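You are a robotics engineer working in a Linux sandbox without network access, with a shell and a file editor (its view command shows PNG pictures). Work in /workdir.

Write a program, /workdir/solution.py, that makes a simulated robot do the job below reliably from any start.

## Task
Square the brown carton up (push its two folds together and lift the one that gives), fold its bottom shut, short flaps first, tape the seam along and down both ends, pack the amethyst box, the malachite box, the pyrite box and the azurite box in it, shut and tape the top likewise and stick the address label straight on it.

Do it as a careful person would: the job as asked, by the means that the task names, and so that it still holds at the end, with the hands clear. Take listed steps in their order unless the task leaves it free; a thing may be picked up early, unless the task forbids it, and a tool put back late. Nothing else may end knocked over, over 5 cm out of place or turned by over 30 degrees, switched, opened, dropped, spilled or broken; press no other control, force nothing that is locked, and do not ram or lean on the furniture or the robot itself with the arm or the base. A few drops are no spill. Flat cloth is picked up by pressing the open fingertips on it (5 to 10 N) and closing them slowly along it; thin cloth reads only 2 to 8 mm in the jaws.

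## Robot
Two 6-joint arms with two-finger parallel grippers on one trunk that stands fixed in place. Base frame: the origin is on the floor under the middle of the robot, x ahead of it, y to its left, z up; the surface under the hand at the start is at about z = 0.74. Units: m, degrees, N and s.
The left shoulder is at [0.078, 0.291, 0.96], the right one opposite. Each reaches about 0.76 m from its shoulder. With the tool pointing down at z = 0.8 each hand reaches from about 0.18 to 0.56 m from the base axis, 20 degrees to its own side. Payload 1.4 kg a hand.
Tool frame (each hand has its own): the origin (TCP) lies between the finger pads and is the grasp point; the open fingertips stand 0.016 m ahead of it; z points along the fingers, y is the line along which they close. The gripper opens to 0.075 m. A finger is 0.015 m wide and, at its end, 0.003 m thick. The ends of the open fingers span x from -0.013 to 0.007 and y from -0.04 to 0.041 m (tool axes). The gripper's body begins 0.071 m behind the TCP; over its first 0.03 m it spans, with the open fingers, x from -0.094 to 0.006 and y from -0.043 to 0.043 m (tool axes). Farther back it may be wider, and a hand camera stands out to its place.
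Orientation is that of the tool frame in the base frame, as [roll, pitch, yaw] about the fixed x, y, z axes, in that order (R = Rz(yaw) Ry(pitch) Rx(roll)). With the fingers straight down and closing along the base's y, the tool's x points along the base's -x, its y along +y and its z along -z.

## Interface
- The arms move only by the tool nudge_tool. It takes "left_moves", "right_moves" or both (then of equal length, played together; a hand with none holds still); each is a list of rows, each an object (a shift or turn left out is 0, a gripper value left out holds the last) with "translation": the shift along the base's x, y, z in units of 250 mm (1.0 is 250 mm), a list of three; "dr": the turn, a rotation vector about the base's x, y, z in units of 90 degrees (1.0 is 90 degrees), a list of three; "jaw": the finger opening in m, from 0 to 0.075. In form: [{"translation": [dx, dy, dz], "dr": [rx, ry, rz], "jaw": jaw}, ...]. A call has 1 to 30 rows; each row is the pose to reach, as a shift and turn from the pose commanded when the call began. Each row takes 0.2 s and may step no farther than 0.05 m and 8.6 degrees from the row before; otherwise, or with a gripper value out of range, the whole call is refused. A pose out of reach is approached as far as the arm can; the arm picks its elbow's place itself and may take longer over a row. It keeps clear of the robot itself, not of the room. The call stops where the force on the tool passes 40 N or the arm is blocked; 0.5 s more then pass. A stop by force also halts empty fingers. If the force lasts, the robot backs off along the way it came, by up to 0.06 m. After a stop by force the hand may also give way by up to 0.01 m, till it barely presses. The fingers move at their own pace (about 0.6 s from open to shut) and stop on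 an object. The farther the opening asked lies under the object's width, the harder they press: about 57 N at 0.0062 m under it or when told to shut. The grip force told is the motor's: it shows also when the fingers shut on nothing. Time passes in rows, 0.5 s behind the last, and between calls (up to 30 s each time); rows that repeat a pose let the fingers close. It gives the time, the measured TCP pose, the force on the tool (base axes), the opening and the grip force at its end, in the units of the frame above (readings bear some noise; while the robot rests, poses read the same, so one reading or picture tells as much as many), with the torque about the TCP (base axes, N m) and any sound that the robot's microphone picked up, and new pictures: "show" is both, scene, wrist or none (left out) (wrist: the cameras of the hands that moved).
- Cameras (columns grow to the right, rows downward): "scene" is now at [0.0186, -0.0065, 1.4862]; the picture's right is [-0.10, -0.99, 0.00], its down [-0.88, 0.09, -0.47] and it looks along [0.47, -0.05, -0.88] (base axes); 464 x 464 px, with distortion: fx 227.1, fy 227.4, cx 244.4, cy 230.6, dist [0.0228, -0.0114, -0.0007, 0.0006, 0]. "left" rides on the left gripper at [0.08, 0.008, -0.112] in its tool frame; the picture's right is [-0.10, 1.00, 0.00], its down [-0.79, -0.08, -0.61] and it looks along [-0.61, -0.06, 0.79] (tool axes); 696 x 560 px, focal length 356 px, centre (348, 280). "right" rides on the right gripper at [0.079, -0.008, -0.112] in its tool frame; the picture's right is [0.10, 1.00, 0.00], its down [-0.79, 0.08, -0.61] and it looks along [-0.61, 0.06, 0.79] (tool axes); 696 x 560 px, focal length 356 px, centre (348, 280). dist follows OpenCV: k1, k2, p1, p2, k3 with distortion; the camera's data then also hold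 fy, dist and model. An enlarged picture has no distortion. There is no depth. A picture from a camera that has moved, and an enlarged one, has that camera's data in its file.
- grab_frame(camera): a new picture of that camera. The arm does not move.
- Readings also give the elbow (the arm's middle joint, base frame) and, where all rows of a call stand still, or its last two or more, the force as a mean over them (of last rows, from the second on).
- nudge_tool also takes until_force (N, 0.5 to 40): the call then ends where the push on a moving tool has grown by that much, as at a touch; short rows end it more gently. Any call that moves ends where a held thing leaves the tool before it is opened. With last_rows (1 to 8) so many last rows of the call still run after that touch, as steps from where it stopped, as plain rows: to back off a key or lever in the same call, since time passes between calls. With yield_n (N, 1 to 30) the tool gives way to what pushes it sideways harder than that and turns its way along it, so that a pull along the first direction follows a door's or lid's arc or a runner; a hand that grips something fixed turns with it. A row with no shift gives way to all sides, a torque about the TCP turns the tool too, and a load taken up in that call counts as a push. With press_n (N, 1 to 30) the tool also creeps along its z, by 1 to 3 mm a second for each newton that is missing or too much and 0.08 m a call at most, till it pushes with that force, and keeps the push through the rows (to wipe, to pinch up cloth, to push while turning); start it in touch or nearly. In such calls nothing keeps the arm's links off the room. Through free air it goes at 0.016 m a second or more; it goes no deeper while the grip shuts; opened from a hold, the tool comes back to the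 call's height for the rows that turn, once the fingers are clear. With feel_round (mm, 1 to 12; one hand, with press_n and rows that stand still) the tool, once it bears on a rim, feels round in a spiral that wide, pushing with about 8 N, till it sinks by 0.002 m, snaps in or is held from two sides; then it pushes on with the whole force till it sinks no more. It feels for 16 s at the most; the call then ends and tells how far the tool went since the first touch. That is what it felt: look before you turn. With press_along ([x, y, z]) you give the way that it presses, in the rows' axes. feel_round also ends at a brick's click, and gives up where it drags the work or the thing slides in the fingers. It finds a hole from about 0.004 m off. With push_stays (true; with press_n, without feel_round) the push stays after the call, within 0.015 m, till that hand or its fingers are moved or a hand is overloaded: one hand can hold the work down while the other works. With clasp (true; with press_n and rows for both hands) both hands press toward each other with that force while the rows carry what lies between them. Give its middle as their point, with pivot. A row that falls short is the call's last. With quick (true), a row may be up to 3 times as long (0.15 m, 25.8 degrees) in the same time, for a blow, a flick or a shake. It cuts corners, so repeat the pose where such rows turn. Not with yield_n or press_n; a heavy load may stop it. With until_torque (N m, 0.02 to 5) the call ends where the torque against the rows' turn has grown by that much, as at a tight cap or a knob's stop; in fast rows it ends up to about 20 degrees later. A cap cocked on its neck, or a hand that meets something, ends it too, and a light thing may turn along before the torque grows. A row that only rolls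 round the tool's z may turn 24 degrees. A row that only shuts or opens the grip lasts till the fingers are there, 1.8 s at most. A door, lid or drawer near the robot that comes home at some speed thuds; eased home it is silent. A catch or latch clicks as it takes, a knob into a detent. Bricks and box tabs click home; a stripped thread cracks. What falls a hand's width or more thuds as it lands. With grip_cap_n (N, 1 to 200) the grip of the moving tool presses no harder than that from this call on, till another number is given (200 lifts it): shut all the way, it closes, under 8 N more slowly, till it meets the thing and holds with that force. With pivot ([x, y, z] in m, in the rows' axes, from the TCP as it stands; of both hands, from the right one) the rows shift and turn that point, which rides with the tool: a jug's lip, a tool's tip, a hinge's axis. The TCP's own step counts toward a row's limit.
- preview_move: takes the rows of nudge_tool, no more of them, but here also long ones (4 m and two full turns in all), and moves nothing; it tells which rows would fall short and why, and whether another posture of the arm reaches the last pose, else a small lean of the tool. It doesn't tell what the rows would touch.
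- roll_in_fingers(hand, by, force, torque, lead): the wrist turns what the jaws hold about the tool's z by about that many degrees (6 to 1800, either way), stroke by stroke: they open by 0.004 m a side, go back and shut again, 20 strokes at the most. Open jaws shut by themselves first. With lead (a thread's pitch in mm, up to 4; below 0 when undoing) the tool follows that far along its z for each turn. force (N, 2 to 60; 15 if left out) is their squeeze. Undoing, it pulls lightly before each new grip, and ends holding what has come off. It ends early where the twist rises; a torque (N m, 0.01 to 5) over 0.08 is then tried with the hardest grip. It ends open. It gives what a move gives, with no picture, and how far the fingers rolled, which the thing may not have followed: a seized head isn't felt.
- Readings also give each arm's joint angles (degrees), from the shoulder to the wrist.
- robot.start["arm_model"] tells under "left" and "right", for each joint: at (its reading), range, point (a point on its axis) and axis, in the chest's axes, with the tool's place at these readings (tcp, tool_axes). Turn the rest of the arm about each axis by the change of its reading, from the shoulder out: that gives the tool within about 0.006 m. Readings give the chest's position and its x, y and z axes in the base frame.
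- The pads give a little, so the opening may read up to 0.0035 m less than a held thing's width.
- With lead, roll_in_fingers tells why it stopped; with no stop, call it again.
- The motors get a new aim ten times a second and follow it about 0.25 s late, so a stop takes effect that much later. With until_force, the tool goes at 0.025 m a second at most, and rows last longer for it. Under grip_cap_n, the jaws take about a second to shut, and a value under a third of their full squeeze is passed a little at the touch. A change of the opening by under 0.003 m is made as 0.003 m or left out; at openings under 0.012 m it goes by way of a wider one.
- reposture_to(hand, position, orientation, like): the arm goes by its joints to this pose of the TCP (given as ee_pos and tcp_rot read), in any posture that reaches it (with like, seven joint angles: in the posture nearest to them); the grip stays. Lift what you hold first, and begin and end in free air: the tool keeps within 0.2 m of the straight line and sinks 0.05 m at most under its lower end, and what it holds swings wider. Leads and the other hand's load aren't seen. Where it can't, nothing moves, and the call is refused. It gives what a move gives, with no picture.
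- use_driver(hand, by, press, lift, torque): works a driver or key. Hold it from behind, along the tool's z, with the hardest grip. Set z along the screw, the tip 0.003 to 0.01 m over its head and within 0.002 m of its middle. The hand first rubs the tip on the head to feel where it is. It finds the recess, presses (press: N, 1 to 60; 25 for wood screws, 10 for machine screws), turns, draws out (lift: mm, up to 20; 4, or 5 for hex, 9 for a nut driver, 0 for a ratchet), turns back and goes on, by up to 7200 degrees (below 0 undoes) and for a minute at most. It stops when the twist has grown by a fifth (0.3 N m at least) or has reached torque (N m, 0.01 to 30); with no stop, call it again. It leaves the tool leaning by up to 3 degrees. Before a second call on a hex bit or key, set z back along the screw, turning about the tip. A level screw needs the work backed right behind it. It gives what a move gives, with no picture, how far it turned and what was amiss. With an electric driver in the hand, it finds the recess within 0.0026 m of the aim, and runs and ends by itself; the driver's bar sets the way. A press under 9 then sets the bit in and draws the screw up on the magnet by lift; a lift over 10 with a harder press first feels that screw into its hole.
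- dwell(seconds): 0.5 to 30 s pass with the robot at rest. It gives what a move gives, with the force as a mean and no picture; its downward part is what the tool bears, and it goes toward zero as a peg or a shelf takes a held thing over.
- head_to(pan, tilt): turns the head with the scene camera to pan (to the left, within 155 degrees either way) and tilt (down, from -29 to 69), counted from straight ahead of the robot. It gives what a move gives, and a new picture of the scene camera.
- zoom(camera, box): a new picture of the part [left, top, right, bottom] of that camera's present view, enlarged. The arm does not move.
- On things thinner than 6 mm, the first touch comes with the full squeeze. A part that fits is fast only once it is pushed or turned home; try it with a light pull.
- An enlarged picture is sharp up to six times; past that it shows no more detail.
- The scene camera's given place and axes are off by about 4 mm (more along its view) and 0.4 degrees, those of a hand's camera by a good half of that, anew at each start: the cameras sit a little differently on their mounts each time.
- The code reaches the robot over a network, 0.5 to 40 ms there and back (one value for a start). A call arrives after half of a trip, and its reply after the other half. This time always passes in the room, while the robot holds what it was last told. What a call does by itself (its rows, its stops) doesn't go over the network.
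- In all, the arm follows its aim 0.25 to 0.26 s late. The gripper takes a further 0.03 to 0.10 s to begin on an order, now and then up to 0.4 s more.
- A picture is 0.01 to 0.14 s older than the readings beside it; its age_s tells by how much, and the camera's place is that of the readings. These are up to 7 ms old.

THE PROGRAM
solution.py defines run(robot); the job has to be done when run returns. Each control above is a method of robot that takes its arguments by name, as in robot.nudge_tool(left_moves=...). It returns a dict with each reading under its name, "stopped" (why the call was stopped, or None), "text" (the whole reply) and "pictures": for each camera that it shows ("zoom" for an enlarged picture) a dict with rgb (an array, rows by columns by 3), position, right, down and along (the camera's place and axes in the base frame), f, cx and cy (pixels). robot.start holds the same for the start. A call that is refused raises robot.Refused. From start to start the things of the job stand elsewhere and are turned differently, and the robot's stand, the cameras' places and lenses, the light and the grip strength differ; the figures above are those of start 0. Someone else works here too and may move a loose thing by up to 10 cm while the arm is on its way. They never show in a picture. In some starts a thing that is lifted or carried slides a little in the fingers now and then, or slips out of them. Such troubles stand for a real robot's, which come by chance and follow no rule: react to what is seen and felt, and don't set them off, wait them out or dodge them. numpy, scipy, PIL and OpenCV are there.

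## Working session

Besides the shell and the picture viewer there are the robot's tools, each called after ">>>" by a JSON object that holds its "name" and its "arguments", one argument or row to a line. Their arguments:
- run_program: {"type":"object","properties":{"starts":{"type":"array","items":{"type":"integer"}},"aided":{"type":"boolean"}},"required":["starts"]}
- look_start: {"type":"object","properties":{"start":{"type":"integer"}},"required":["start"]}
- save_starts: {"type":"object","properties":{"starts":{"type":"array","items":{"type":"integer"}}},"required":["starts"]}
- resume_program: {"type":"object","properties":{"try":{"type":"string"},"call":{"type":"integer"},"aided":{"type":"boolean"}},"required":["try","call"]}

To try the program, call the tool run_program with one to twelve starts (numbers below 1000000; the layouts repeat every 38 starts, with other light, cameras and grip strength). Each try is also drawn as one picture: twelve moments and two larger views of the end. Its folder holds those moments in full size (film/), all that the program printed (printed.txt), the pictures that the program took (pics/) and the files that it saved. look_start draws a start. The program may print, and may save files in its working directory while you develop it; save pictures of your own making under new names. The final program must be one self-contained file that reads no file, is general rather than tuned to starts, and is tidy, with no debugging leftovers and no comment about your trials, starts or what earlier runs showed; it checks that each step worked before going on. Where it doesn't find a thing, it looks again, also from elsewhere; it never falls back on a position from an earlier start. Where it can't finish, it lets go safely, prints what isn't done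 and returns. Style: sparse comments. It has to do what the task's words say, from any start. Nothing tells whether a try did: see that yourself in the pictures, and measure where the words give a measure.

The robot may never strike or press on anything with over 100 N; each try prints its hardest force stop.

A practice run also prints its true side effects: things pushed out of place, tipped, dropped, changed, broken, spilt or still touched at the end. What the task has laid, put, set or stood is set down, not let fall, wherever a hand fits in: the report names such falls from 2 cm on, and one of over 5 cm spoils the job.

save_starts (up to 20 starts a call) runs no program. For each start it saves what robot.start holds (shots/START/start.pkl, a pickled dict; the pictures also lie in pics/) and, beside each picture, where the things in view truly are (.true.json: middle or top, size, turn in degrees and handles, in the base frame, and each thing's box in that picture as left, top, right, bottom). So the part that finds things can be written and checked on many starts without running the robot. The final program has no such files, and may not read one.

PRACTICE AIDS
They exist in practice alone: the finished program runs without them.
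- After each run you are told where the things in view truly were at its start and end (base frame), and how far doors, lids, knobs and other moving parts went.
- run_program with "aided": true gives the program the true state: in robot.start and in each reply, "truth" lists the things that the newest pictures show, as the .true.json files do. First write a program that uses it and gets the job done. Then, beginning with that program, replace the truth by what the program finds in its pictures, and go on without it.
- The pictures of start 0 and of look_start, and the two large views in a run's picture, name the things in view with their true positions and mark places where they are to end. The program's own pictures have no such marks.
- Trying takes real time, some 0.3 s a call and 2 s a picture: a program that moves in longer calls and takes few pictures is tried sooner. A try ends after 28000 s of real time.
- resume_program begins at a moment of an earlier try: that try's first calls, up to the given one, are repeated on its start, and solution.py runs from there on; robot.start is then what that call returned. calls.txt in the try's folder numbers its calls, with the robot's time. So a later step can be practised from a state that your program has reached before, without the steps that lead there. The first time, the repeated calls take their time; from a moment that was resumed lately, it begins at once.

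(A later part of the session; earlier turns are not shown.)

```bash
cd /workdir; cat src/e_job.py src/f_open.py
```

```text
# --------------------------------------------------------------------- job

BOXES = ('amethyst', 'malachite', 'pyrite', 'azurite')
HEAD = (-10, 58)


class Job:
    """What is known of the things, and the ways to look at them."""

    def __init__(self, robot):
        self.robot, self.bot = robot, Bot(robot)
        self.camera = self.carton = self.label = self.gun = self.gun_home = self.spot = None
        self.boxes, self.packed = {}, []
        self.front_is_near = True
        self.table_from = 0.0

    def blocks(self, *but):
        things = [self.carton, self.label, self.gun, *self.boxes.values()]
        return [k for thing in things if thing is not None and thing not in but for k in thing.blocks()]

    def travel(self, goal, *but, pace=0.04):
        self.bot.travel(goal, self.blocks(*but), pace)

    def park(self, *hands):
        self.travel({h: (*links(h, PARK)[4:], None) for h in hands or HANDS})

    def turn_head(self, pan, tilt):
        self.camera = Picture(self.bot.note(self.robot.head_to(pan=pan, tilt=tilt))['pictures']['scene'])

    def shade(self, *hands):
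        balls = [self.bot.balls(h, self.bot.read(h)) for h in hands]
        return np.vstack([m for m, _ in balls]), np.concatenate([r for _, r in balls]) + 0.005

    def look(self, P, span):
        """An enlarged picture by the head's camera of so many metres round a point."""
        half = int(np.clip(self.camera.scale(P) * span / 2, 39, 230))
        u, v = (int(np.clip(c, half, 464 - half)) for c in self.camera.pixel(P))
        reply = self.bot.note(self.robot.zoom(camera='scene', box=[u - half, v - half, u + half, v + half]))
        return Picture(reply['pictures']['zoom'], self.shade(*HANDS))

    def look_from(self, hand):
        data = dict(self.bot.note(self.robot.grab_frame(camera=hand))['pictures'][hand])
        data['position'] = vec(*data['position']) - self.bot.offset[hand]
        fingers = hand_balls(self.bot.width(hand))[7:]
        p, R = self.bot.read(hand)
        return Picture(data, (p - self.bot.offset[hand] + fingers[:, :3] @ R.T, fingers[:, 3]))

    def search(self, finders):
        """Runs each finder on views of the table till it has its thing; then from other poses of the head."""
        found = {}
        for head in (HEAD, (15, 52), (-35, 52)):
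            if head != HEAD:
                self.turn_head(*head)
            views = ((0.46, 0.22), (0.45, -0.15), (0.47, -0.5)) if head == HEAD else ((0.3, 0.35), (0.6, 0.2), (0.6, -0.3), (0.3, -0.3))
            pics = [self.look((x, y, TABLE), 0.6) for x, y in views]
            for name, finder in finders.items():
                found[name] = found.get(name) or finder(pics)
            if all(found.values()):
                break
        if head != HEAD:
            self.turn_head(*HEAD)
        missing = [name for name, thing in found.items() if thing is None]
        if missing:
            raise Trouble('not found: ' + ', '.join(missing))
        return found

    def find(self, name, finder, last, span):
        """Looks for a thing where it was, then with the arms out of the way, then all over the table."""
        thing = finder([self.look(level(last.centre, 0.77), span)])
        if thing is None:
            self.park()
            thing = finder([self.look(level(last.centre, 0.77), span + 0.2)]) or self.search({name: finder})[name]
        return thing

    def see_carton(self, *hands, wide=False, **state):
        """Finds the opened carton again, and from the same picture where these hands truly are."""
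        guess = replace(self.carton, **state)
        pic = self.look(level(guess.centre, 0.85), 0.55 if wide else 0.42)
        carton = find_carton(pic, guess, wide)
        if carton is None and not wide:
            return self.see_carton(*hands, wide=True, **state)
        if carton is None:
            raise Trouble('the carton is not as expected')
        self.carton = carton
        self.see_hands(pic, *hands)
        return pic

    def see_hands(self, pic, *hands):
        pass

    def hover(self, goal, height):
        """Brings the hands over a goal that depends on the carton, and looks till both agree."""
        for _ in range(3):
            before = self.carton
            self.travel({h: raised(pose, height) for h, pose in goal().items()})
            self.bot.settle(*goal())
            self.see_carton(*goal())
            if not before.differs(self.carton, 0.02, 10):
                return
        raise Trouble('the carton does not stay put')


def survey(job):
    job.bot.travel({h: (*links(h, PARK)[4:], None) for h in HANDS}, [block((0.55, 0, TABLE), (0.7, 1.4, 0.2), 0)])
    job.turn_head(*HEAD)
    found = job.search({'carton': find_flat, 'label': find_label, 'tape gun': find_gun,
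                        **{name: lambda pics, name=name: find_box(pics, name) for name in BOXES}})
    job.label, job.gun, job.gun_home = found['label'], found['tape gun'], found['tape gun']
    job.boxes = {name: found[name] for name in BOXES}
    job.carton = job.find('carton', find_flat, found['carton'], 0.6)
    # What lies on the table tells how near its front edge comes at least.
    job.table_from = min(c[0] - np.abs(R[0]) @ half for c, half, R in job.blocks(job.label))
    job.spot = work_spot(job)


def distance(P, thing):
    return gap(level(P, TABLE + 0.006)[None], 0, [(c, half + UP, R) for c, half, R in thing.blocks()])


def work_spot(job):
    """Where the carton can stand and turn, within reach of both arms and with few boxes in the way."""
    def cost(P):
        return (sum(distance(P, box) < 0.15 for box in job.boxes.values()) + 5 * abs(P[0] - 0.37) + 2 * abs(P[1] + 0.07)
                + 100 * max(0, apart(P, (0.06, 0.3)) - 0.52) + 300 * max(0, job.table_from + 0.06 - P[0])
                + 300 * max(0, 0.16 - distance(P, job.label)) + 100 * max(0, 0.15 - distance(P, job.gun)))
    return min((vec(x, y, 0) for x in np.arange(0.34, 0.475, 0.01) for y in np.arange(-0.17, 0.005, 0.01)), key=cost)


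# ------------------------------------------------------ opening the carton

HOOK_JAW = 0.07


class Folds:
    """How the hands take the flat carton: a fingertip at the fold that stays, a hooked finger at the other."""

    def __init__(self, bot, carton, along, lean):
        self.bot, self.along, self.lean = bot, along, lean
        self.stay, self.lift = ('right', 'left') if carton.turned else ('left', 'right')
        self.side = SIDE[self.stay]
        self.yaw, self.across = carton.yaw, carton.right * self.side
        self.foot = carton.place((along, 0, TABLE)) - self.across * 0.175
        self.at = {self.stay: vec(-0.003, -0.003 * self.side, 0.016), self.lift: vec(-0.003, -HOOK_JAW / 2 * self.side, 0.016)}
        self.floor = {self.stay: 0.0, self.lift: 0.008}

    def points(self, angle, out=0.0):
        hook = self.foot + self.across * (0.21 + 0.14 * cos(angle) + out) + UP * 0.14 * sin(angle)
        return {self.stay: self.foot - self.across * out + UP * self.floor[self.stay], self.lift: hook + UP * self.floor[self.lift]}

    def goal(self, angle, force=0.0, out=0.0, up=0.0, bear=0.0):
        P = self.points(angle, out)
        push = unit(P[self.stay] - P[self.lift]) * force
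        return {self.stay: self.bot.pose(self.stay, P[self.stay] + UP * up, down(self.yaw, self.lean, -36 * self.side), 0,
                                         self.at[self.stay], self.across * force - UP * bear),
                self.lift: self.bot.pose(self.lift, P[self.lift] + UP * up, down(self.yaw, self.lean, 16 * self.side), HOOK_JAW,
                                         self.at[self.lift], push)}

    def lag(self, angle):
        P = self.points(angle)
        return (np.linalg.norm(self.bot.point(self.lift, self.at[self.lift]) - self.bot.point(self.stay, self.at[self.stay]))
                - np.linalg.norm(P[self.lift] - P[self.stay]))

    def clearance(self, blocks):
        return min(gap(*self.bot.balls(h, pose), blocks) for h, pose in self.goal(0, out=0.012).items())


def plan_folds(job, *but):
    blocks = job.blocks(job.carton, *but)

    def merit(folds):
        reach = min(room(h, pose) for angle, force, up in ((0, 0, 0.05), (10, 16, 0), (90, 4, 0))
                    for h, pose in folds.goal(angle, force, up=up).items())
        return min(folds.clearance(blocks), 0.012) * 2000 + 3 * min(reach, 12) - abs(folds.along) * 100 - folds.lean * 0.2
    return max((Folds(job.bot, job.carton, along, lean) for along in np.arange(-0.04, 0.041, 0.01) for lean in (0, 10, 20)), key=merit)


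def place_for_tube(job, tube_now):
    """The nearest the lying carton can be slid to the work spot, with room to lean it over."""
    blocks, side = job.blocks(job.carton), -1 if tube_now.turned else 1
    ideal = job.spot + vec(0.03 * side, -0.04, 0)
    rim = np.array([(x, y * side, z, r) for x in np.linspace(-0.118, 0.118, 9)
                    for y, z, r in ((-0.135, 0.76, 0.012), (-0.1, 0.75, 0.0), (0.11, 0.75, 0.0), (0.145, 0.78, 0.0), (0.18, 0.812, 0.0))]
                   + [(x, y, 0.75, 0.0) for x in (-0.118, 0.118) for y in np.linspace(-0.1, 0.1, 7)])

    def cost(trial):
        half = replace(trial, centre=(trial.centre + tube_now.centre) / 2, yaw=(trial.yaw + tube_now.yaw) / 2)
        free = min(gap(trial.place(rim[:, :3]), rim[:, 3], blocks), gap(half.place(rim[rim[:, 2] < 0.755, :3]), 0, blocks) + 0.008)
        return (apart(trial.centre, ideal) + abs(trial.yaw) * 0.002 + 20 * max(0, 0.015 - free)
                + 10 * max(0, job.table_from + 0.09 - trial.centre[0]) + 0.2 * apart(trial.centre, tube_now.centre))
    return min((replace(tube_now, centre=tube_now.centre + vec(x, y, 0), yaw=tube_now.yaw * k)
                for x in np.arange(-0.08, 0.081, 0.02) for y in np.arange(-0.12, 0.141, 0.02) for k in (1, 0.5, 0)), key=cost)


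def push_open(job):
    bot = job.bot
    for _ in range(3):
        before, folds = job.carton, plan_folds(job)
        job.travel(folds.goal(0, out=0.012, up=0.05))
        bot.settle(*HANDS)
        pic = job.look(level(before.centre, 0.76), 0.52)
        job.see_hands(pic, *HANDS)
        job.carton, score = fit(pic, before, 0.02, 6)
        if score > 0.42:
            break
        job.park()
        job.carton = job.find('carton', find_flat, before, 0.6)
    folds = Folds(bot, job.carton, folds.along, folds.lean)
    stay, lift = folds.stay, folds.lift

    # The fingertips feel for the table; the hook then stands just under the fold.
    folds.floor = {h: 0.0 for h in HANDS}
    bot.go(folds.goal(0, out=0.012, up=0.015))
    bot.go(folds.goal(0, out=0.012, up=-0.012), step=0.007)
    folds.floor = {h: bot.point(h, folds.at[h])[2] - TABLE + (0.008 if h == lift else 0) for h in HANDS}
    for _ in range(3):
        miss = folds.points(0)[lift][2] - bot.point(lift, folds.at[lift])[2]
        if abs(miss) > 0.0007:
            bot.go({lift: bot.shifted(lift, UP * miss * 0.9)})
    folds.floor[lift] += np.clip(bot.aim[lift][0][2] - folds.goal(0)[lift][0][2], -0.004, 0.004)
    bot.go(*[folds.goal(0, force, bear=3) for force in (0, 4, 8, 12)], step=0.012, turn=4)
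    more = 0.0
    for angle, force in ((8, 13), (20, 17), (30, 14), (45, 10), (60, 7), (75, 5), (92, 3)):
        for _ in range(3):
            bot.go(folds.goal(angle, force + more, bear=2), step=0.012, turn=4)
            lag = folds.lag(angle)
            if lag < -0.05:
                raise Trouble('a finger slipped off its fold')
            if lag < 0.008:
                break
            more = min(more + 150 * lag, 10)
        more *= 0.7
    if lag > 0.025:
        raise Trouble('the carton did not open')

    foot = bot.point(stay, folds.at[stay])
    lying = Carton(level(foot + folds.across * 0.107 - heading(folds.yaw) * folds.along), folds.yaw, 'lying', before.turned)
    job.carton = lying
    there, goals = place_for_tube(job, lying), []
    folds.floor[stay] += 0.005
    for t in np.linspace(0, 1, 6):
        job.carton = replace(lying, centre=lying.centre + (there.centre - lying.centre) * t, yaw=lying.yaw + (there.yaw - lying.yaw) * t)
        folds.yaw, folds.across = job.carton.yaw, job.carton.right * folds.side
        folds.foot = job.carton.place((folds.along, 0, TABLE)) - folds.across * 0.107
        goals.append(folds.goal(92, 3.5))
    bot.go(*goals, step=0.012, turn=3)

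    # The hook's other finger bears on the top and leans the carton past square, so that it springs back to square.
    at = folds.at[lift] * vec(1, -1, 1)
    start = level(bot.point(lift, at), 0.888)
    bot.go({lift: lean_pose(bot, lift, start, 90, job.carton.yaw, folds.lean, at, 8)}, step=0.01)
    away = bot.pose(stay, folds.foot - folds.across * 0.012, down(folds.yaw, folds.lean, -36 * folds.side), 0, folds.at[stay])
    bot.go({stay: away}, {stay: (away[0] + UP * 0.05 - folds.across * 0.01, away[1], 0)})
    job.park(stay)
    lean_over(job, lift, start, folds.lean, at)


def lean_pose(bot, hand, start, angle, yaw, lean, at, force):
    over = heading(yaw + 90) * -SIDE[hand]
    return bot.pose(hand, start - over * 0.14 * cos(angle) + UP * 0.14 * (sin(angle) - 1), down(yaw, lean, -8 * SIDE[hand]), None, at,
                    -UP * force + over * force * 0.2 * (angle < 125))


def lean_over(job, hand, start, lean, at):
    bot, yaw = job.bot, job.carton.yaw
    bot.go(*[{hand: lean_pose(bot, hand, start, a, yaw, lean, at, 8)} for a in (105, 120, 132, 142)], step=0.012)
    bot.wait(10)
    bot.go(*[{hand: lean_pose(bot, hand, start + UP * up, a, yaw, lean, at, force)}
             for a, up, force in ((125, 0, 3), (110, 0.002, 0), (95, 0.004, 0), (85, 0.008, 0), (80, 0.05, 0))], step=0.012)


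def square_up(job):
    if job.carton.stance == 'flat':
        push_open(job)
    job.park()
    job.see_carton()


def clasp(bot, P, yaw, pitch, force=0.0, out=0.0, bear=0.0):
    """Closed fingertips on both end walls, in line through P; pitch turns the hands about that line."""
    goal = {}
    for h in HANDS:
        inward = heading(yaw - 90) * SIDE[h]
        goal[h] = bot.pose(h, P - inward * (LENGTH / 2 + 0.0025 + out),
                           rot(UP, yaw) @ rot(EY, pitch) @ down(0, 0, -35 * SIDE[h]), 0,
                           vec(-0.003, -0.003 * SIDE[h], 0.015), inward * force + UP * bear)
    return goal


def take_by_ends(job, point, pitch, force):
    """Clasps the carton at a point that is given in its own axes; gives that point."""
    def goal(**how):
        return clasp(job.bot, job.carton.place(point), job.carton.yaw, pitch, **how)
    job.hover(lambda: goal(out=0.025), 0.04)
    job.bot.go(goal(out=0.02))
    job.bot.settle(*HANDS)
    job.bot.go(goal(), goal(force=force), step=0.008)
    return job.carton.place(point)


def let_go(job, P, yaw, pitch):
    job.bot.go(clasp(job.bot, P, yaw, pitch), clasp(job.bot, P, yaw, pitch, out=0.025), step=0.01)
    job.bot.go(clasp(job.bot, P + UP * 0.03, yaw, pitch, out=0.05))


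def stand_up(job):
    """Lifts the lying carton near its bottom end, so that it swings to hang bottom up, and sets it down."""
    bot, sign = job.bot, -1 if job.carton.turned else 1
    first, last = (-35, -5)[::sign]
    P = take_by_ends(job, (-0.033 * sign, -0.0715 * cos(job.carton.shear) * sign, 0.8135), first, 4.5)
    yaw, spot = job.carton.yaw, job.spot
    bot.go(clasp(bot, P + vec(0.02 * sign, 0, 0.06), yaw, first, 4.5, bear=0.35),
           clasp(bot, P + vec(0.03 * sign, 0, 0.11), yaw, first + 10 * sign, 4.5, bear=0.35),
           clasp(bot, level(spot, 0.922), 0, last, 4.5, bear=0.35), step=0.012, turn=4, hold=5)
    bot.go(clasp(bot, level(spot, 0.888), 0, last, 4.5), step=0.006)
    job.front_is_near = sign > 0
    job.carton = Carton(spot, 0, 'bottom up')
    let_go(job, level(spot, 0.888), 0, last)
    job.see_carton()


def turn_upright(job):
    """Lifts the carton under its middle, so that it swings over, and sets it on its taped bottom."""
    bot, spot = job.bot, job.spot
    P = take_by_ends(job, (-0.012, 0, 0.816), -40, 5.5)
    yaw = job.carton.yaw
    bot.go(clasp(bot, P + UP * 0.1, yaw, -40, 5.5, bear=0.35), clasp(bot, level(spot, 0.9), 0, -25, 5.5, bear=0.35),
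           clasp(bot, level(spot, 0.88), 0, -5, 5.5, bear=0.35), step=0.012, turn=4, hold=4)
    bot.go(clasp(bot, level(spot, 0.828), 0, -5, 5.5), step=0.006)
    job.front_is_near = not job.front_is_near
    job.carton = Carton(spot, 0, 'upright')
    let_go(job, level(spot, 0.828), 0, -5)
    job.see_carton()


def straighten(job):
    """Slides the standing carton back to the work spot where it has drifted."""
    for _ in range(2):
        if not job.carton.differs(Thing(job.spot, 0), 0.018, 7):
            return
        z = job.carton.hinge - 0.03
        take_by_ends(job, (0, 0, z), -15, 3.5)
        job.bot.go(clasp(job.bot, level(job.spot, z), 0, -15, 3.5), step=0.01, turn=3)
        job.carton = replace(job.carton, centre=job.spot, yaw=0)
        let_go(job, level(job.spot, z), 0, -15)
        job.see_carton()


def cheeks(bot, M, yaw, force=0.0, out=0.0):
    """Closed fingertips on both long walls, for any yaw from 0 to -180."""
    def through(*values):
        return np.interp(-yaw, (0, 90, 180), values)
    more = max(0, M[0] - 0.39) * 250
    axes = {'left': down(through(0, -10, 0), through(33, 18, 25 + more), through(-33, -35, -47)),
            'right': down(0, through(5 + more, 10, 33), 33)}
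    return {h: bot.pose(h, M - heading(yaw) * SIDE[h] * (WIDTH / 2 + 0.008 + out) - UP * 0.018, axes[h], 0,
                        force=heading(yaw) * SIDE[h] * force) for h in HANDS}


def turn_round(job):
    """Turns the shut carton end for end."""
    bot = job.bot
    job.hover(lambda: cheeks(bot, job.carton.at(), job.carton.yaw, out=0.025), 0.045)
    M, yaw = job.carton.at(), job.carton.yaw
    there = level(job.spot, M[2])
    bot.go(cheeks(bot, M, yaw, out=0.025))
    bot.settle(*HANDS)
    bot.go(cheeks(bot, M, yaw), cheeks(bot, M, yaw, 3), step=0.012)
    bot.go(*[cheeks(bot, M + (there - M) * t, yaw + (-190 - yaw) * t, 3) for t in np.linspace(0, 1, 30)[1:]], turn=7)
    free = cheeks(bot, there, -190, out=0.02)
    bot.go(free, {h: raised(pose, 0.045) for h, pose in free.items()}, step=0.015)
    job.front_is_near = not job.front_is_near
    job.carton = replace(job.carton, centre=job.spot, yaw=10)
    job.park()
    job.see_carton(wide=True)
    straighten(job)
```

```bash
cd /workdir; cat src/g_flaps.py src/z_run.py src/zz_dev.py tools/build.py tools/logs.sh tools/ck.py tools/vis.py
```

```text
# ------------------------------------------------------------------- flaps

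def short_flaps(bot, carton, angle, force):
    """The inner fingertip of each open hand on its short flap."""
    goal, reach = {}, np.interp(angle, (30, 80), (0.056, 0.046))
    for h in HANDS:
        s = SIDE[h]
        inward = carton.right * s
        way, push = inward * sin(angle) + UP * cos(angle), inward * cos(angle) - UP * sin(angle)
        R = down(carton.yaw, 14, -s * np.interp(angle, (30, 110), (24, 4)))
        goal[h] = bot.pose(h, carton.at(-s * LENGTH / 2, -0.022, -0.004) + way * reach - push * 0.006, R, 0.075,
                           vec(-0.003, -s * 0.039, 0.013), push * force)
    return goal


def fold_short_flaps(job):
    """Folds both in and nips each to its wall for a while, which sets the crease so far that they stay down."""
    bot = job.bot
    job.hover(lambda: short_flaps(bot, job.carton, -25, 0), 0.03)
    carton = job.carton

    def nip(depth, jaw, force):
        return {h: bot.pose(h, carton.at(-SIDE[h] * 0.102, -0.022, -depth), down(carton.yaw, 14, -4 * SIDE[h]), jaw, force=-UP * force)
                for h in HANDS}
    bot.go(short_flaps(bot, carton, -20, 0))
    bot.settle(*HANDS)
    bot.go(*[short_flaps(bot, carton, a, f) for a, f in ((-5, 0), (5, 2), (20, 3.5), (40, 4), (60, 4.5), (80, 4.5), (100, 4), (125, 4))], step=0.01)
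    for jaw in (0.055, 0.03, 0.014):
        bot.go(nip(0.036, jaw, 2), hold=2, grip_cap_n=12)
    bot.wait(12)
    bot.go(nip(0.03, 0.075, 1), hold=3)
    bot.go(*[short_flaps(bot, carton, a, 0) for a in (110, 90, 70)], step=0.008)
    bot.go({h: bot.shifted(h, UP * 0.06) for h in HANDS})
    job.carton = replace(carton, flaps=(0, 98, 0, 98))


def long_flaps(carton, angle):
    """For each hand the place of its fingertip, its axes and the way that it pushes: left the near flap, right the far one."""
    reach, thick = np.interp(angle, (50, 90), (0.057, 0.05)), np.interp(angle, (0, 90), (0.010, 0.006))
    more = max(0, carton.centre[0] - 0.39) * 250
    touch = {}
    for h, lean in (('left', 12), ('right', 10 + more)):
        s = SIDE[h]
        inward = carton.ahead * s
        way, push = inward * sin(angle) + UP * cos(angle), inward * cos(angle) - UP * sin(angle)
        hinge = carton.at(-s * np.interp(angle, (50, 85), (0, 0.012)), -s * WIDTH / 2)
        touch[h] = hinge + way * reach - push * thick, down(carton.yaw, lean, -33 * s), push
    return touch


def fold_long_flaps(job):
    bot = job.bot
    force = {h: 0.0 for h in HANDS}

    def goal(angle, share=1.0):
        return {h: bot.pose(h, P, R, 0, force=push * force[h] * share) for h, (P, R, push) in long_flaps(job.carton, angle).items()}
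    job.hover(lambda: goal(-22), 0.04)
    bot.go(goal(-20))
    bot.settle(*HANDS)
    for angle, least in ((-5, 0), (3, 2), (12, 4), (24, 5), (36, 5), (48, 5), (60, 5), (75, 5), (90, 5)):
        force = {h: max(force[h], least) for h in HANDS}
        for _ in range(3):
            bot.go(goal(angle), step=0.012)
            lag = {h: (P - bot.point(h)) @ push for h, (P, _, push) in long_flaps(job.carton, angle).items()}
            if angle > 0:
                force = {h: np.clip(force[h] + 100 * lag[h], 0, 11) for h in HANDS}
            if max(lag.values()) < 0.008:
                break
        if max(lag.values()) > 0.024:
            bot.go(goal(0, 0.3), goal(-20, 0), step=0.01)
            raise Trouble('the long flaps catch on the short ones')
    bot.wait(12)
    bot.go(goal(80, 0.7), goal(65, 0.3), goal(50, 0), goal(30, 0), step=0.008)
    bot.go({h: bot.shifted(h, UP * 0.04) for h in HANDS})
    job.carton = replace(job.carton, flaps=(54, 98, 54, 98))


def fold_shut(job):
    fold_short_flaps(job)
    job.see_carton()
    straighten(job)
    fold_long_flaps(job)
    job.park()
    job.see_carton()
    straighten(job)


STEPS = (survey, square_up, stand_up, fold_shut)


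def run(robot):
    job = Job(robot)
    for step in STEPS:
        step(job)


import pickle, glob, builtins, traceback, os
np.set_printoptions(precision=3, suppress=True, linewidth=200)
def log(*a):
    with open('log.txt', 'a') as f: builtins.print(*a, file=f)
print = log
KNOWN = {}
def truth(b):
    d = {t['name'].replace('brown carton', 'C'): t for t in b.now.get('truth') or []}; KNOWN.update(d); return d
def tcarton(d):
    for a, c in (('C', 'C back wall'), ('C left wall', 'C right wall'), ('C left top flap', 'C right top flap'), ('C left bottom flap', 'C right bottom flap'), ('C front top flap', 'C back top flap'), ('C front bottom flap', 'C back bottom flap')):
        if a in d and c in d: k = 'pivot' if 'flap' in a else 'centre'; return (vec(*d[a][k]) + vec(*d[c][k])) / 2
def tstate(b):
    d = truth(b); m = tcarton(d); s = '' if m is None else 'C' + mm(m)
    if 'C' in d: s += f" y{d['C']['yaw']:.0f} t{d['C']['tilt']}"
    g = lambda n: f"{d[n]['now']:.0f}" if n in d else '?'
    s += ' W' + g('C left wall')
    for e in ('bottom', 'top'): s += f' {e[0].upper()}' + '/'.join(g(f'C {w} {e} flap') for w in ('left', 'right', 'front', 'back'))
    return s
def mm(v): return '[' + ' '.join(f'{x*1000:.0f}' for x in v) + ']'
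def caller():
    return '<'.join(f.name for f in traceback.extract_stack()[::-1] if f.name[0] not in '<_' and f.name not in ('caller', 'go', 'play', 'run', 'look', 'attempt'))[:48]
_play = Bot.play
def _p(self, paths, **o):
    for h, path in paths.items():
        w = min(path, key=lambda p: room(h, p))
        if room(h, w) < 1.5: log('   !! reach', caller(), h, round(room(h, w)), np.round(joints(h, w[0], w[1])[0]))
    try: _play(self, paths, **o)
    finally:
        with open('moves.txt', 'a') as f: builtins.print(f"{self.now['t']:.0f}", caller()[:30], *[f"{h[0]}{mm(self.point(h))} e{mm(self.read(h)[0]-self.aim[h][0])} w{self.width(h)*1000:.0f}" for h in paths], tstate(self), self.now.pop('sound', ''), file=f)
Bot.play = _p
_Pic = Picture.__init__
def _pi(self, data, shade=None): _Pic(self, data, shade); self.data = data
Picture.__init__ = _pi
SHOTS = []
def _keep(job, pic, kind):
    os.makedirs('looks', exist_ok=True); b = job.bot
    n = f"looks/{b.now['t']:07.1f}_{len(SHOTS):03d}.pkl"; SHOTS.append(n)
    pickle.dump(dict(data=pic.data, shade=pic.shade, who=caller(), kind=kind, now={k: v for k, v in b.now.items() if k not in ('pictures', 'text')},
                     offset={h: v.copy() for h, v in b.offset.items()}, things=freeze(dict(carton=job.carton, gun=job.gun, label=job.label, **job.boxes))), open(n, 'wb'))
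    return pic
def freeze(o):
    if isinstance(o, Thing): return ('THING', type(o).__name__, dict(o.__dict__))
    if isinstance(o, Picture): return ('PIC', o.data)
    if isinstance(o, dict): return {k: freeze(v) for k, v in o.items()}
    return o
def thaw(o):
    if isinstance(o, tuple) and len(o) and isinstance(o[0], str) and o[0] == 'THING': return globals()[o[1]](**o[2])
    if isinstance(o, tuple) and len(o) and isinstance(o[0], str) and o[0] == 'PIC': return Picture(o[1])
    if isinstance(o, dict): return {k: thaw(v) for k, v in o.items()}
    return o
_look, _lookf, _see = Job.look, Job.look_from, Job.see_carton
Job.look = lambda self, *a: _keep(self, _look(self, *a), 'scene')
Job.look_from = lambda self, h: _keep(self, _lookf(self, h), h)
_fc = find_carton
def find_carton(pic, guess, wide):
    r = _fc(pic, guess, wide); b = JOB.bot; m = tcarton(truth(b))
    e = '' if r is None or m is None else mm((r.centre + (r.right * 0.0715 * cos(r.shear) if r.stance == 'lying' else 0) + KNOWN.get('cam', 0) - m)[:2])
    sc = fit(pic, r or guess, 0.001, 0.5)[1]
    log(f"  {b.now['t']:.0f} see {caller()[12:]}", r and f'{mm(r.centre[:2])} y{r.yaw:.0f}', f'sc{sc:.2f} err{e}', tstate(b))
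    return r
def _key(b): return (round(b.now['t'], 1), *b.now['left_ee_pos'], *b.now['right_ee_pos'])
def run(robot):
    global JOB
    job = JOB = Job(robot); b = job.bot; first = 0
    if b.now['t'] > 1:
        for fn in sorted(glob.glob('/workdir/runs/*/ck_*.pkl'))[::-1]:
            ck = pickle.load(open(fn, 'rb'))
            if abs(ck['key'][0] - b.now['t']) < 0.35 and np.allclose(ck['key'][1:], _key(b)[1:], atol=0.0012):
                job.__dict__.update(thaw(ck['job'])); b.__dict__.update(ck['bot']); KNOWN.update(ck['known']); first = ck['i']; log('resumed', fn); break
        else: log('NO CHECKPOINT'); return
    for i, step in enumerate(STEPS):
        if i < first: continue
        pickle.dump(dict(key=_key(b), i=i, known=KNOWN, job=freeze({k: v for k, v in job.__dict__.items() if k not in ('robot', 'bot')}),
                         bot={k: v for k, v in b.__dict__.items() if k not in ('robot', 'now')}), open(f'ck_{i:02d}.pkl', 'wb'))
        if i >= LAST: break
        log(f"== {i} {step.__name__} t={b.now['t']}")
        try: DO(job, step)
        except Exception as e:
            log('FAILED', repr(e) if isinstance(e, Trouble) else traceback.format_exc()[-900:]); log(tstate(b)); job.look((0.42, -0.1, 0.8), 0.8); return
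        if i == 0 and b.now.get('truth'):
            d = truth(b); es = [vec(*d[n + ' box']['centre']) - k.centre for n, k in job.boxes.items() if n + ' box' in d]
            KNOWN['cam'] = level(np.mean(es, axis=0)) if es else np.zeros(3)
            if CHEAT:
                for h in HANDS: b.offset[h] = KNOWN['cam'].copy()
            log('  cam', mm(KNOWN['cam'][:2]), 'flat', mm(job.carton.centre[:2]), round(job.carton.yaw), job.carton.turned, 'spot', mm(job.spot[:2]), 'edge', round(job.table_from, 2), 'gun', mm(job.gun.centre[:2]), round(job.gun.yaw))
    log('end', b.now['t'], tstate(b))
DO = lambda job, step: step(job)
LAST = 99; CHEAT = True
#!/usr/bin/env python3
# build.py            final program;   build.py dev [python lines...]   with the dev hooks
import sys,glob
parts=[f for f in sorted(glob.glob('/workdir/src/*.py')) if len(sys.argv)>1 or 'zz_' not in f]
s=''.join(open(f).read() for f in parts)+''.join(a+'\n' for a in sys.argv[2:])
compile(s,'solution.py','exec')
open('/workdir/solution.py','w').write(s)
print('built',len(s.splitlines()),'lines')
#!/bin/bash
# logs.sh [run number] : logs of the newest run (env W width, G grep -v pattern)
cd /workdir/runs; n=${1:-$(ls | tail -1 | cut -d_ -f1)}
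for d in ${n}_*; do echo "##### $d"; grep -v "${G:-^XXX}" $d/log.txt | cut -c1-${W:-150}; tail -5 $d/printed.txt 2>/dev/null | grep -v '^$' | cut -c1-200; done
#!/usr/bin/env python3
# ck.py RUN : call numbers at which the steps begin
import sys,re
d='/workdir/runs/'+sys.argv[1]; calls=[(int(l.split()[0]),float(l.split()[1])) for l in open(d+'/calls.txt') if l[:1].isdigit()]
out=[]
for l in open(d+'/log.txt'):
    m=re.match(r'== (\d+) (\w+) t=([\d.]+)',l)
    if m and float(m[3])>0: t=float(m[3]); out.append(f"{m[1]} {m[2]}:{max((c for c in calls if abs(c[1]-t)<=min(abs(k[1]-t) for k in calls)+1e-6),key=lambda c:c[0])[0]}")
print(' | '.join(out),'| last',calls[-1])
import glob,pickle,time,sys,json
exec(''.join(open(f).read() for f in sorted(glob.glob('/workdir/src/[a-x]*.py'))))
np.set_printoptions(precision=4,suppress=True,linewidth=200)
def draw(pic,things,k=1.0,pitch=0.006):
    im=cv2.resize(np.clip(pic.rgb,0,255).astype('u1'),None,fx=k,fy=k,interpolation=cv2.INTER_CUBIC)
    for t in things:
        if t is None: continue
        for u,v in pic.pixel(t.place(outline(pic,t,pitch)[0])): cv2.circle(im,(int(((u+.5)*k-.5)*8),int(((v+.5)*k-.5)*8)),5,(0,255,255),-1,cv2.LINE_AA,3)
    return im
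def sheet(ims,cols,w=None,fn='/tmp/m.png'):
    h0,w0=ims[0].shape[:2]; w=w or w0; ims=[cv2.resize(i,(w,w*h0//w0),interpolation=cv2.INTER_AREA) for i in ims]
    while len(ims)%cols: ims.append(ims[0]*0)
    cv2.imwrite(fn,np.vstack([np.hstack(ims[i:i+cols]) for i in range(0,len(ims),cols)])[:,:,::-1])
```

```bash
cd /workdir; python3 tools/build.py dev; ls runs | tail -3
```

```text
built 1273 lines
048_start3
049_start4
050_start4
```

>>> {"name": "run_program", "arguments": {
  "starts": [4,0,7],
  "aided": true
}}

```text
start 4: the program ran to its end; ended at 32 s after 30 calls; force stops 0; side effects: swap carton is still touched; swap carton right is still touched; swap carton left is still touched; picture: runs/051_start4/film.png
truly, at the start (base frame, m): brown carton middle [0.43, -0.035, 0.742], turned -90.0 degrees; amethyst box middle [0.335, 0.172, 0.757], turned -85.0 degrees; brown carton inside top [0.387, -0.035, 0.813], turned -90.0 degrees; malachite box middle [0.328, 0.37, 0.757], turned -53.0 degrees; pyrite box middle [0.577, 0.111, 0.757], turned 16.0 degrees; azurite box middle [0.462, 0.319, 0.757], turned -9.0 degrees; address label middle [0.56, 0.22, 0.815], turned -90.0 degrees; brown carton left bottom flap middle [0.35, 0.0, 0.748], turned to 0.0 degrees (shut 90.0, open 0.0); brown carton front bottom flap middle [0.346, -0.035, 0.742], turned to 0.0 degrees (shut 90.0, open 0.0); brown carton left wall middle [0.429, 0.0, 0.748], turned to 2.0 degrees (shut 90.0, open 0.0); brown carton back bottom flap middle [0.346, -0.175, 0.751], turned to 0.0 degrees (shut 90.0, open 0.0); brown carton back wall middle [0.43, -0.175, 0.751], turned to 178.0 degrees (shut 90.0, open 0.0); brown carton left top flap middle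 [0.509, 0.0, 0.748], turned to 0.0 degrees (shut 90.0, open 0.0); brown carton front top flap middle [0.513, -0.035, 0.742], turned to 0.0 degrees (shut 90.0, open 0.0); label feeder middle [0.586, 0.22, 0.777], turned -90.0 degrees; brown carton back top flap middle [0.513, -0.175, 0.751], turned to 0.0 degrees (shut 90.0, open 0.0)
truly, at the end (base frame, m): brown carton middle [0.433, -0.024, 0.787], turned -89.0 degrees; amethyst box middle [0.335, 0.172, 0.757], turned -85.0 degrees; brown carton inside top [0.39, 0.006, 0.852], turned -89.0 degrees; malachite box middle [0.328, 0.37, 0.757], turned -53.0 degrees; pyrite box middle [0.577, 0.111, 0.757], turned 16.0 degrees; azurite box middle [0.462, 0.319, 0.757], turned -9.0 degrees; address label middle [0.56, 0.22, 0.815], turned -90.0 degrees; brown carton right wall middle [0.437, -0.181, 0.865], turned to 2.0 degrees (shut 90.0, open 0.0); brown carton left wall middle [0.432, 0.01, 0.778], turned to 2.0 degrees (shut 90.0, open 0.0); brown carton right bottom flap middle [0.357, -0.183, 0.865], turned to -0.0 degrees (shut 90.0, open 0.0); brown carton back wall middle [0.436, -0.147, 0.856], turned to 178.0 degrees (shut 90.0, open 0.0); brown carton left bottom flap middle [0.352, 0.008, 0.778], turned to 0.0 degrees (shut 90.0, open 0.0); brown carton back bottom flap middle [0.352, -0.149, 0.856], turned to 0.0 degrees (shut 90.0, open 0.0); brown carton right top flap middle [0.517, -0.179, 0.865], turned to -0.0 degrees (shut 90.0, open 0.0); brown carton left top flap middle [0.512, 0.012, 0.777], turned to 0.0 degrees (shut 90.0, open 0.0); brown carton front bottom flap middle [0.349, -0.026, 0.787], turned to 0.0 degrees (shut 90.0, open 0.0)
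truly, parts that move: brown carton left bottom flap turns from 90 (shut) to 0 (open) degrees: 0 at the start, 0 to 0 on the way, 0 at the end; brown carton front bottom flap turns from 90 (shut) to 0 (open) degrees: 0 at the start, 0 to 0 on the way, 0 at the end; brown carton left wall turns from 90 (shut) to 0 (open) degrees: 2 at the start, 2 to 2 on the way, 2 at the end; brown carton back bottom flap turns from 90 (shut) to 0 (open) degrees: 0 at the start, 0 to 0 on the way, 0 at the end; brown carton back wall turns from 90 (shut) to 0 (open) degrees: 178 at the start, 178 to 178 on the way, 178 at the end; brown carton left top flap turns from 90 (shut) to 0 (open) degrees: 0 at the start, 0 to 0 on the way, 0 at the end; brown carton front top flap turns from 90 (shut) to 0 (open) degrees: 0 at the start, 0 to 0 on the way, 0 at the end; brown carton back top flap turns from 90 (shut) to 0 (open) degrees: 0 at the start, 0 to 0 on the way, 0 at the end

start 0: the program ran to its end; ended at 63 s after 36 calls; force stops 0; side effects: none; picture: runs/051_start0/film.png
truly, at the start (base frame, m): brown carton middle [0.355, -0.125, 0.742], turned -83.0 degrees; amethyst box middle [0.255, 0.045, 0.757], turned -91.0 degrees; brown carton inside top [0.313, -0.13, 0.813], turned -83.0 degrees; malachite box middle [0.302, 0.14, 0.757], turned 43.0 degrees; pyrite box middle [0.398, 0.086, 0.757], turned -17.0 degrees; azurite box middle [0.509, 0.182, 0.757], turned -46.0 degrees; address label middle [0.527, -0.007, 0.815], turned -74.0 degrees; brown carton left bottom flap middle [0.271, -0.1, 0.748], turned to 0.0 degrees (shut 90.0, open 0.0); brown carton left wall middle [0.351, -0.09, 0.748], turned to 2.0 degrees (shut 90.0,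 open 0.0); brown carton front bottom flap middle [0.272, -0.135, 0.742], turned to 0.0 degrees (shut 90.0, open 0.0); brown carton left top flap middle [0.43, -0.079, 0.748], turned to 0.0 degrees (shut 90.0, open 0.0); brown carton front top flap middle [0.438, -0.114, 0.742], turned to 0.0 degrees (shut 90.0, open 0.0); brown carton back bottom flap middle [0.29, -0.274, 0.751], turned to 0.0 degrees (shut 90.0, open 0.0); brown carton back wall middle [0.373, -0.263, 0.751], turned to 178.0 degrees (shut 90.0, open 0.0); brown carton back top flap middle [0.457, -0.252, 0.751], turned to 0.0 degrees (shut 90.0, open 0.0); label feeder middle [0.552, 0.0, 0.777], turned -74.0 degrees
truly, at the end (base frame, m): brown carton middle [0.354, -0.146, 0.742], turned -88.0 degrees; amethyst box middle [0.255, 0.045, 0.757], turned -91.0 degrees; brown carton inside top [0.312, -0.147, 0.813], turned -88.0 degrees; malachite box middle [0.302, 0.14, 0.757], turned 43.0 degrees; pyrite box middle [0.398, 0.086, 0.757], turned -17.0 degrees; azurite box middle [0.509, 0.182, 0.757], turned -46.0 degrees; address label middle [0.527, -0.007, 0.815], turned -74.0 degrees; brown carton right bottom flap middle [0.278, -0.253, 0.814], turned to 0.0 degrees (shut 90.0, open 0.0); brown carton right wall middle [0.358, -0.25, 0.814], turned to 91.9 degrees (shut 90.0, open 0.0); brown carton left bottom flap middle [0.269, -0.04, 0.814], turned to -0.0 degrees (shut 90.0, open 0.0); brown carton left wall middle [0.349, -0.036, 0.814], turned to 91.9 degrees (shut 90.0, open 0.0); brown carton right top flap middle [0.438, -0.246, 0.814], turned to 0.0 degrees (shut 90.0, open 0.0); brown carton left top flap middle [0.429, -0.034, 0.814], turned to 1.3 degrees (shut 90.0, open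 0.0); brown carton back bottom flap middle [0.27, -0.144, 0.885], turned to 0.0 degrees (shut 90.0, open 0.0); brown carton back wall middle [0.354, -0.141, 0.885], turned to 88.1 degrees (shut 90.0, open 0.0); brown carton front bottom flap middle [0.27, -0.149, 0.742], turned to 0.0 degrees (shut 90.0, open 0.0)
truly, parts that move: brown carton left bottom flap turns from 90 (shut) to 0 (open) degrees: 0 at the start, 0 to 0 on the way, -0 at the end; brown carton left wall turns from 90 (shut) to 0 (open) degrees: 2 at the start, 2 to 135 on the way, 91.9 at the end; brown carton front bottom flap turns from 90 (shut) to 0 (open) degrees: 0 at the start, 0 to 0 on the way, 0 at the end; brown carton left top flap turns from 90 (shut) to 0 (open) degrees: 0 at the start, 0 to 1.4 on the way, 1.3 at the end; brown carton front top flap turns from 90 (shut) to 0 (open) degrees: 0 at the start, 0 to 0 on the way, 0 at the end; brown carton back bottom flap turns from 90 (shut) to 0 (open) degrees: 0 at the start, 0 to 0 on the way, 0 at the end; brown carton back wall turns from 90 (shut) to 0 (open) degrees: 178 at the start, 45 to 178 on the way, 88.1 at the end; brown carton back top flap turns from 90 (shut) to 0 (open) degrees: 0 at the start, 0 to 0 on the way, 0 at the end

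start 7: the program ran to its end; ended at 81 s after 44 calls; force stops 0; side effects: none; picture: runs/051_start7/film.png
truly, at the start (base frame, m): amethyst box middle [0.317, 0.057, 0.757], turned 73.0 degrees; brown carton inside top [0.517, -0.192, 0.813], turned 103.0 degrees; malachite box middle [0.416, 0.266, 0.757], turned 102.0 degrees; pyrite box middle [0.625, -0.034, 0.757], turned -27.0 degrees; azurite box middle [0.45, 0.116, 0.757], turned 156.0 degrees; address label middle [0.581, 0.079, 0.815], turned -86.0 degrees; brown carton back top flap middle [0.362, -0.085, 0.751], turned to 0.0 degrees (shut 90.0, open 0.0); brown carton back wall middle [0.444, -0.066, 0.751], turned to 178.0 degrees (shut 90.0, open 0.0); brown carton front top flap middle [0.394, -0.221, 0.742], turned to 0.0 degrees (shut 90.0, open 0.0); brown carton right wall middle [0.435, -0.031, 0.744], turned to 2.0 degrees (shut 90.0, open 0.0); brown carton left top flap middle [0.406, -0.254, 0.748], turned to 0.0 degrees (shut 90.0, open 0.0); brown carton left wall middle [0.484, -0.236, 0.748], turned to 2.0 degrees (shut 90.0, open 0.0); brown carton back bottom flap middle [0.525, -0.046, 0.751], turned to 0.0 degrees (shut 90.0, open 0.0); brown carton right bottom flap middle [0.513, -0.013, 0.744], turned to -0.0 degrees (shut 90.0, open 0.0); brown carton front bottom flap middle [0.558, -0.182, 0.742], turned to 0.0 degrees (shut 90.0, open 0.0); brown carton left bottom flap middle [0.562, -0.217, 0.748], turned to 0.0 degrees (shut 90.0, open 0.0)
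truly, at the end (base frame, m): brown carton middle [0.343, -0.173, 0.742], turned 103.0 degrees; amethyst box middle [0.317, 0.057, 0.757], turned 73.0 degrees; malachite box middle [0.416, 0.266, 0.757], turned 102.0 degrees; pyrite box middle [0.625, -0.034, 0.757], turned -27.0 degrees; azurite box middle [0.45, 0.116, 0.757], turned 156.0 degrees; address label middle [0.581, 0.079, 0.815], turned -86.0 degrees; brown carton right bottom flap middle [0.389, -0.02, 0.805], turned to 0.0 degrees (shut 90.0, open 0.0); brown carton left wall middle [0.361, -0.246, 0.807], turned to 63.4 degrees (shut 90.0, open 0.0); brown carton right wall middle [0.311, -0.038, 0.805], turned to 63.4 degrees (shut 90.0, open 0.0); brown carton left top flap middle [0.283, -0.264, 0.807], turned to 1.3 degrees (shut 90.0, open 0.0); brown carton back bottom flap middle [0.41, -0.093, 0.871], turned to 0.1 degrees (shut 90.0, open 0.0); brown carton back wall middle [0.329, -0.112, 0.871], turned to 116.6 degrees (shut 90.0, open 0.0); brown carton left bottom flap middle [0.438, -0.228, 0.807], turned to 0.0 degrees (shut 90.0, open 0.0); brown carton right top flap middle [0.234, -0.057, 0.805], turned to 0.0 degrees (shut 90.0, open 0.0); brown carton back top flap middle [0.247, -0.131, 0.871], turned to 0.1 degrees (shut 90.0, open 0.0); brown carton front top flap middle [0.262, -0.192, 0.742], turned to 0.8 degrees (shut 90.0, open 0.0)
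truly, parts that move: brown carton back top flap turns from 90 (shut) to 0 (open) degrees: 0 at the start, 0 to 0.1 on the way, 0.1 at the end; brown carton back wall turns from 90 (shut) to 0 (open) degrees: 178 at the start, 45 to 178 on the way, 116.6 at the end; brown carton front top flap turns from 90 (shut) to 0 (open) degrees: 0 at the start, 0 to 0.8 on the way, 0.8 at the end; brown carton right wall turns from 90 (shut) to 0 (open) degrees: 2 at the start, 2 to 135 on the way, 63.4 at the end; brown carton left top flap turns from 90 (shut) to 0 (open) degrees: 0 at the start, 0 to 2 on the way, 1.3 at the end; brown carton left wall turns from 90 (shut) to 0 (open) degrees: 2 at the start, 2 to 135 on the way, 63.4 at the end; brown carton back bottom flap turns from 90 (shut) to 0 (open) degrees: 0 at the start, 0 to 0.1 on the way, 0.1 at the end; brown carton right bottom flap turns from 90 (shut) to 0 (open) degrees: -0 at the start, -0 to -0 on the way, 0 at the end
```

```bash
cd /workdir; W=200 tools/logs.sh; cat runs/051_start4/moves.txt | cut -c1-200
```

```text
##### 051_start0
== 0 survey t=0.0
  cam [-5 -1] flat [372 -191] 7 False spot [340 -130] edge 0.23 gun [533 -538] 5
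== 1 square_up t=4.5
  56 see see_carton<square_up [360 -141] y2 sc0.47 err[1 2] C[354 -144 814] y-88 t0 W? B?/0/0/0 T?/0/?/?
== 2 stand_up t=56.4
  62 see see_carton<hover<take_by_ends<stand_ [360 -142] y2 sc0.46 err[1 1] C[354 -144 814] y-88 t0 W92 B-0/0/0/0 T1/0/?/?
FAILED Trouble('a move ended early: left hand out of reach, approached as far as the arm can')
C[354 -144 814] y-88 t0 W92 B-0/0/0/0 T1/0/?/?
##### 051_start4
== 0 survey t=0.0
  cam [3 -4] flat [425 -103] 1 False spot [370 -70] edge 0.29 gun [458 -403] 11
== 1 square_up t=5.8
FAILED Trouble('the carton did not open')
C[434 -85 822] y-89 t26 W2 B0/?/0/0 T0/?/0/0
##### 051_start7
== 0 survey t=0.0
  cam [1 5] flat [460 -143] 13 True spot [350 -140] edge 0.28 gun [479 -500] 35
== 1 square_up t=4.5
   !! reach lean_over<push_open<square_up left -4 [ 60.  75.  15.  77. 102.  59.]
   !! reach lean_over<push_open<square_up left -4 [ 60.  74.  14.  77. 103.  59.]
  58 see see_carton<square_up [389 -154] y-2 sc0.51 err[0 -2] C[390 -147 814] y87 t0 W92 B0/?/?/? T1/?/1/0
== 2 stand_up t=57.9
  64 see see_carton<hover<take_by_ends<stand_ [388 -157] y-3 sc0.51 err[-1 -5] C[390 -147 814] y87 t0 W92 B0/0/?/0 T1/0/?/0
  77 see see_carton<stand_up None sc0.13 err C[336 -142 806] y103 t0 W63 B0/0/?/0 T1/0/?/0
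  77 see see_carton<see_carton<stand_up None sc0.14 err C[336 -142 806] y103 t0 W63 B0/0/?/0 T1/0/?/0
FAILED Trouble('the carton is not as expected')
C[336 -142 806] y103 t0 W63 B0/0/?/0 T1/0/?/0
4 travel<survey l[143 487 932] e[-1 1 1] w75 r[144 -485 931] e[1 1 0] w75  y-90 t0 W? B?/?/?/0 T?/?/?/? 
11 travel<travel<push_open<square l[412 88 790] e[-0 1 0] w0 r[417 -256 810] e[1 0 1] w70 C[430 -105 746] y-90 t0 W2 B0/?/0/0 T0/?/0/0 
12 push_open<square_up l[415 87 756] e[-0 -0 1] w0 r[416 -256 769] e[3 1 3] w70 C[430 -105 746] y-90 t0 W2 B0/?/0/0 T0/?/0/0 
14 push_open<square_up l[414 85 744] e[-1 -1 16] w0 r[416 -257 752] e[2 1 13] w70 C[430 -105 746] y-90 t0 W2 B0/?/0/0 T0/?/0/0 
14 push_open<square_up r[415 -257 753] e[2 0 6] w70 C[430 -105 746] y-90 t0 W2 B0/?/0/0 T0/?/0/0 
15 push_open<square_up r[415 -257 753] e[2 0 0] w70 C[430 -105 746] y-90 t0 W2 B0/?/0/0 T0/?/0/0 
16 push_open<square_up r[414 -257 756] e[0 -0 -3] w70 C[430 -105 746] y-90 t0 W2 B0/?/0/0 T0/?/0/0 
18 push_open<square_up l[410 72 746] e[3 35 -15] w0 r[413 -238 759] e[6 -44 -14] w71 C[430 -105 746] y-90 t0 W2 B0/?/0/0 T0/?/0/0 
19 push_open<square_up l[410 71 746] e[2 40 -20] w0 r[411 -237 775] e[6 -49 -17] w71 C[430 -106 754] y-90 t3 W2 B0/?/0/0 T0/?/0/0 
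20 push_open<square_up l[410 70 746] e[5 52 -31] w0 r[414 -232 805] e[14 -65 -18] w72 C[432 -104 770] y-90 t8 W2 B0/?/0/0 T0/?/0/0 
21 push_open<square_up l[410 71 746] e[3 43 -23] w0 r[413 -230 823] e[9 -59 -16] w71 C[431 -102 778] y-90 t11 W2 B0/?/0/0 T0/?/0/0 
22 push_open<square_up l[411 72 746] e[1 30 -14] w0 r[415 -222 852] e[7 -55 -10] w71 C[432 -98 794] y-90 t16 W2 B0/?/0/0 T0/?/0/0 
23 push_open<square_up l[411 72 746] e[2 36 -18] w0 r[415 -220 853] e[9 -61 -10] w71 C[432 -98 794] y-90 t16 W2 B0/?/0/0 T0/?/0/0 
24 push_open<square_up l[410 71 746] e[3 42 -22] w0 r[415 -220 853] e[11 -66 -11] w71 C[432 -98 795] y-90 t16 W2 B0/?/0/0 T0/?/0/0 
24 push_open<square_up l[411 72 745] e[1 32 -15] w0 r[419 -211 873] e[11 -72 -8] w71 C[434 -93 806] y-89 t20 W2 B0/?/0/0 T0/?/0/0 
26 push_open<square_up l[410 71 746] e[4 46 -26] w0 r[420 -209 876] e[16 -85 -8] w72 C[434 -93 808] y-89 t21 W2 B0/?/0/0 T0/?/0/0 
26 push_open<square_up l[410 70 746] e[5 52 -30] w0 r[420 -208 876] e[17 -91 -8] w72 C[434 -93 808] y-89 t21 W2 B0/?/0/0 T0/?/0/0 
27 push_open<square_up l[410 72 746] e[2 37 -18] w0 r[421 -201 887] e[14 -97 -6] w72 C[434 -90 814] y-89 t23 W2 B0/?/0/0 T0/?/0/0 
28 push_open<square_up l[410 71 747] e[3 46 -25] w0 r[422 -199 888] e[16 -105 -5] w72 C[435 -90 815] y-88 t23 W2 B0/?/0/0 T0/?/0/0 
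29 push_open<square_up l[410 71 746] e[3 46 -25] w0 r[422 -199 888] e[16 -105 -5] w72 C[435 -90 815] y-88 t23 W2 B0/?/0/0 T0/?/0/0 
30 push_open<square_up l[411 73 745] e[1 31 -14] w0 r[422 -191 896] e[13 -118 2] w72 C[435 -85 822] y-88 t26 W2 B0/?/0/0 T0/?/0/0 
31 push_open<square_up l[411 72 746] e[3 40 -20] w0 r[422 -191 895] e[14 -126 2] w73 C[434 -85 822] y-89 t26 W2 B0/?/0/0 T0/?/0/0 
32 push_open<square_up l[410 72 746] e[2 41 -20] w0 r[422 -191 895] e[14 -126 2] w73 C[434 -85 822] y-89 t26 W2 B0/?/0/0 T0/?/0/0 
```

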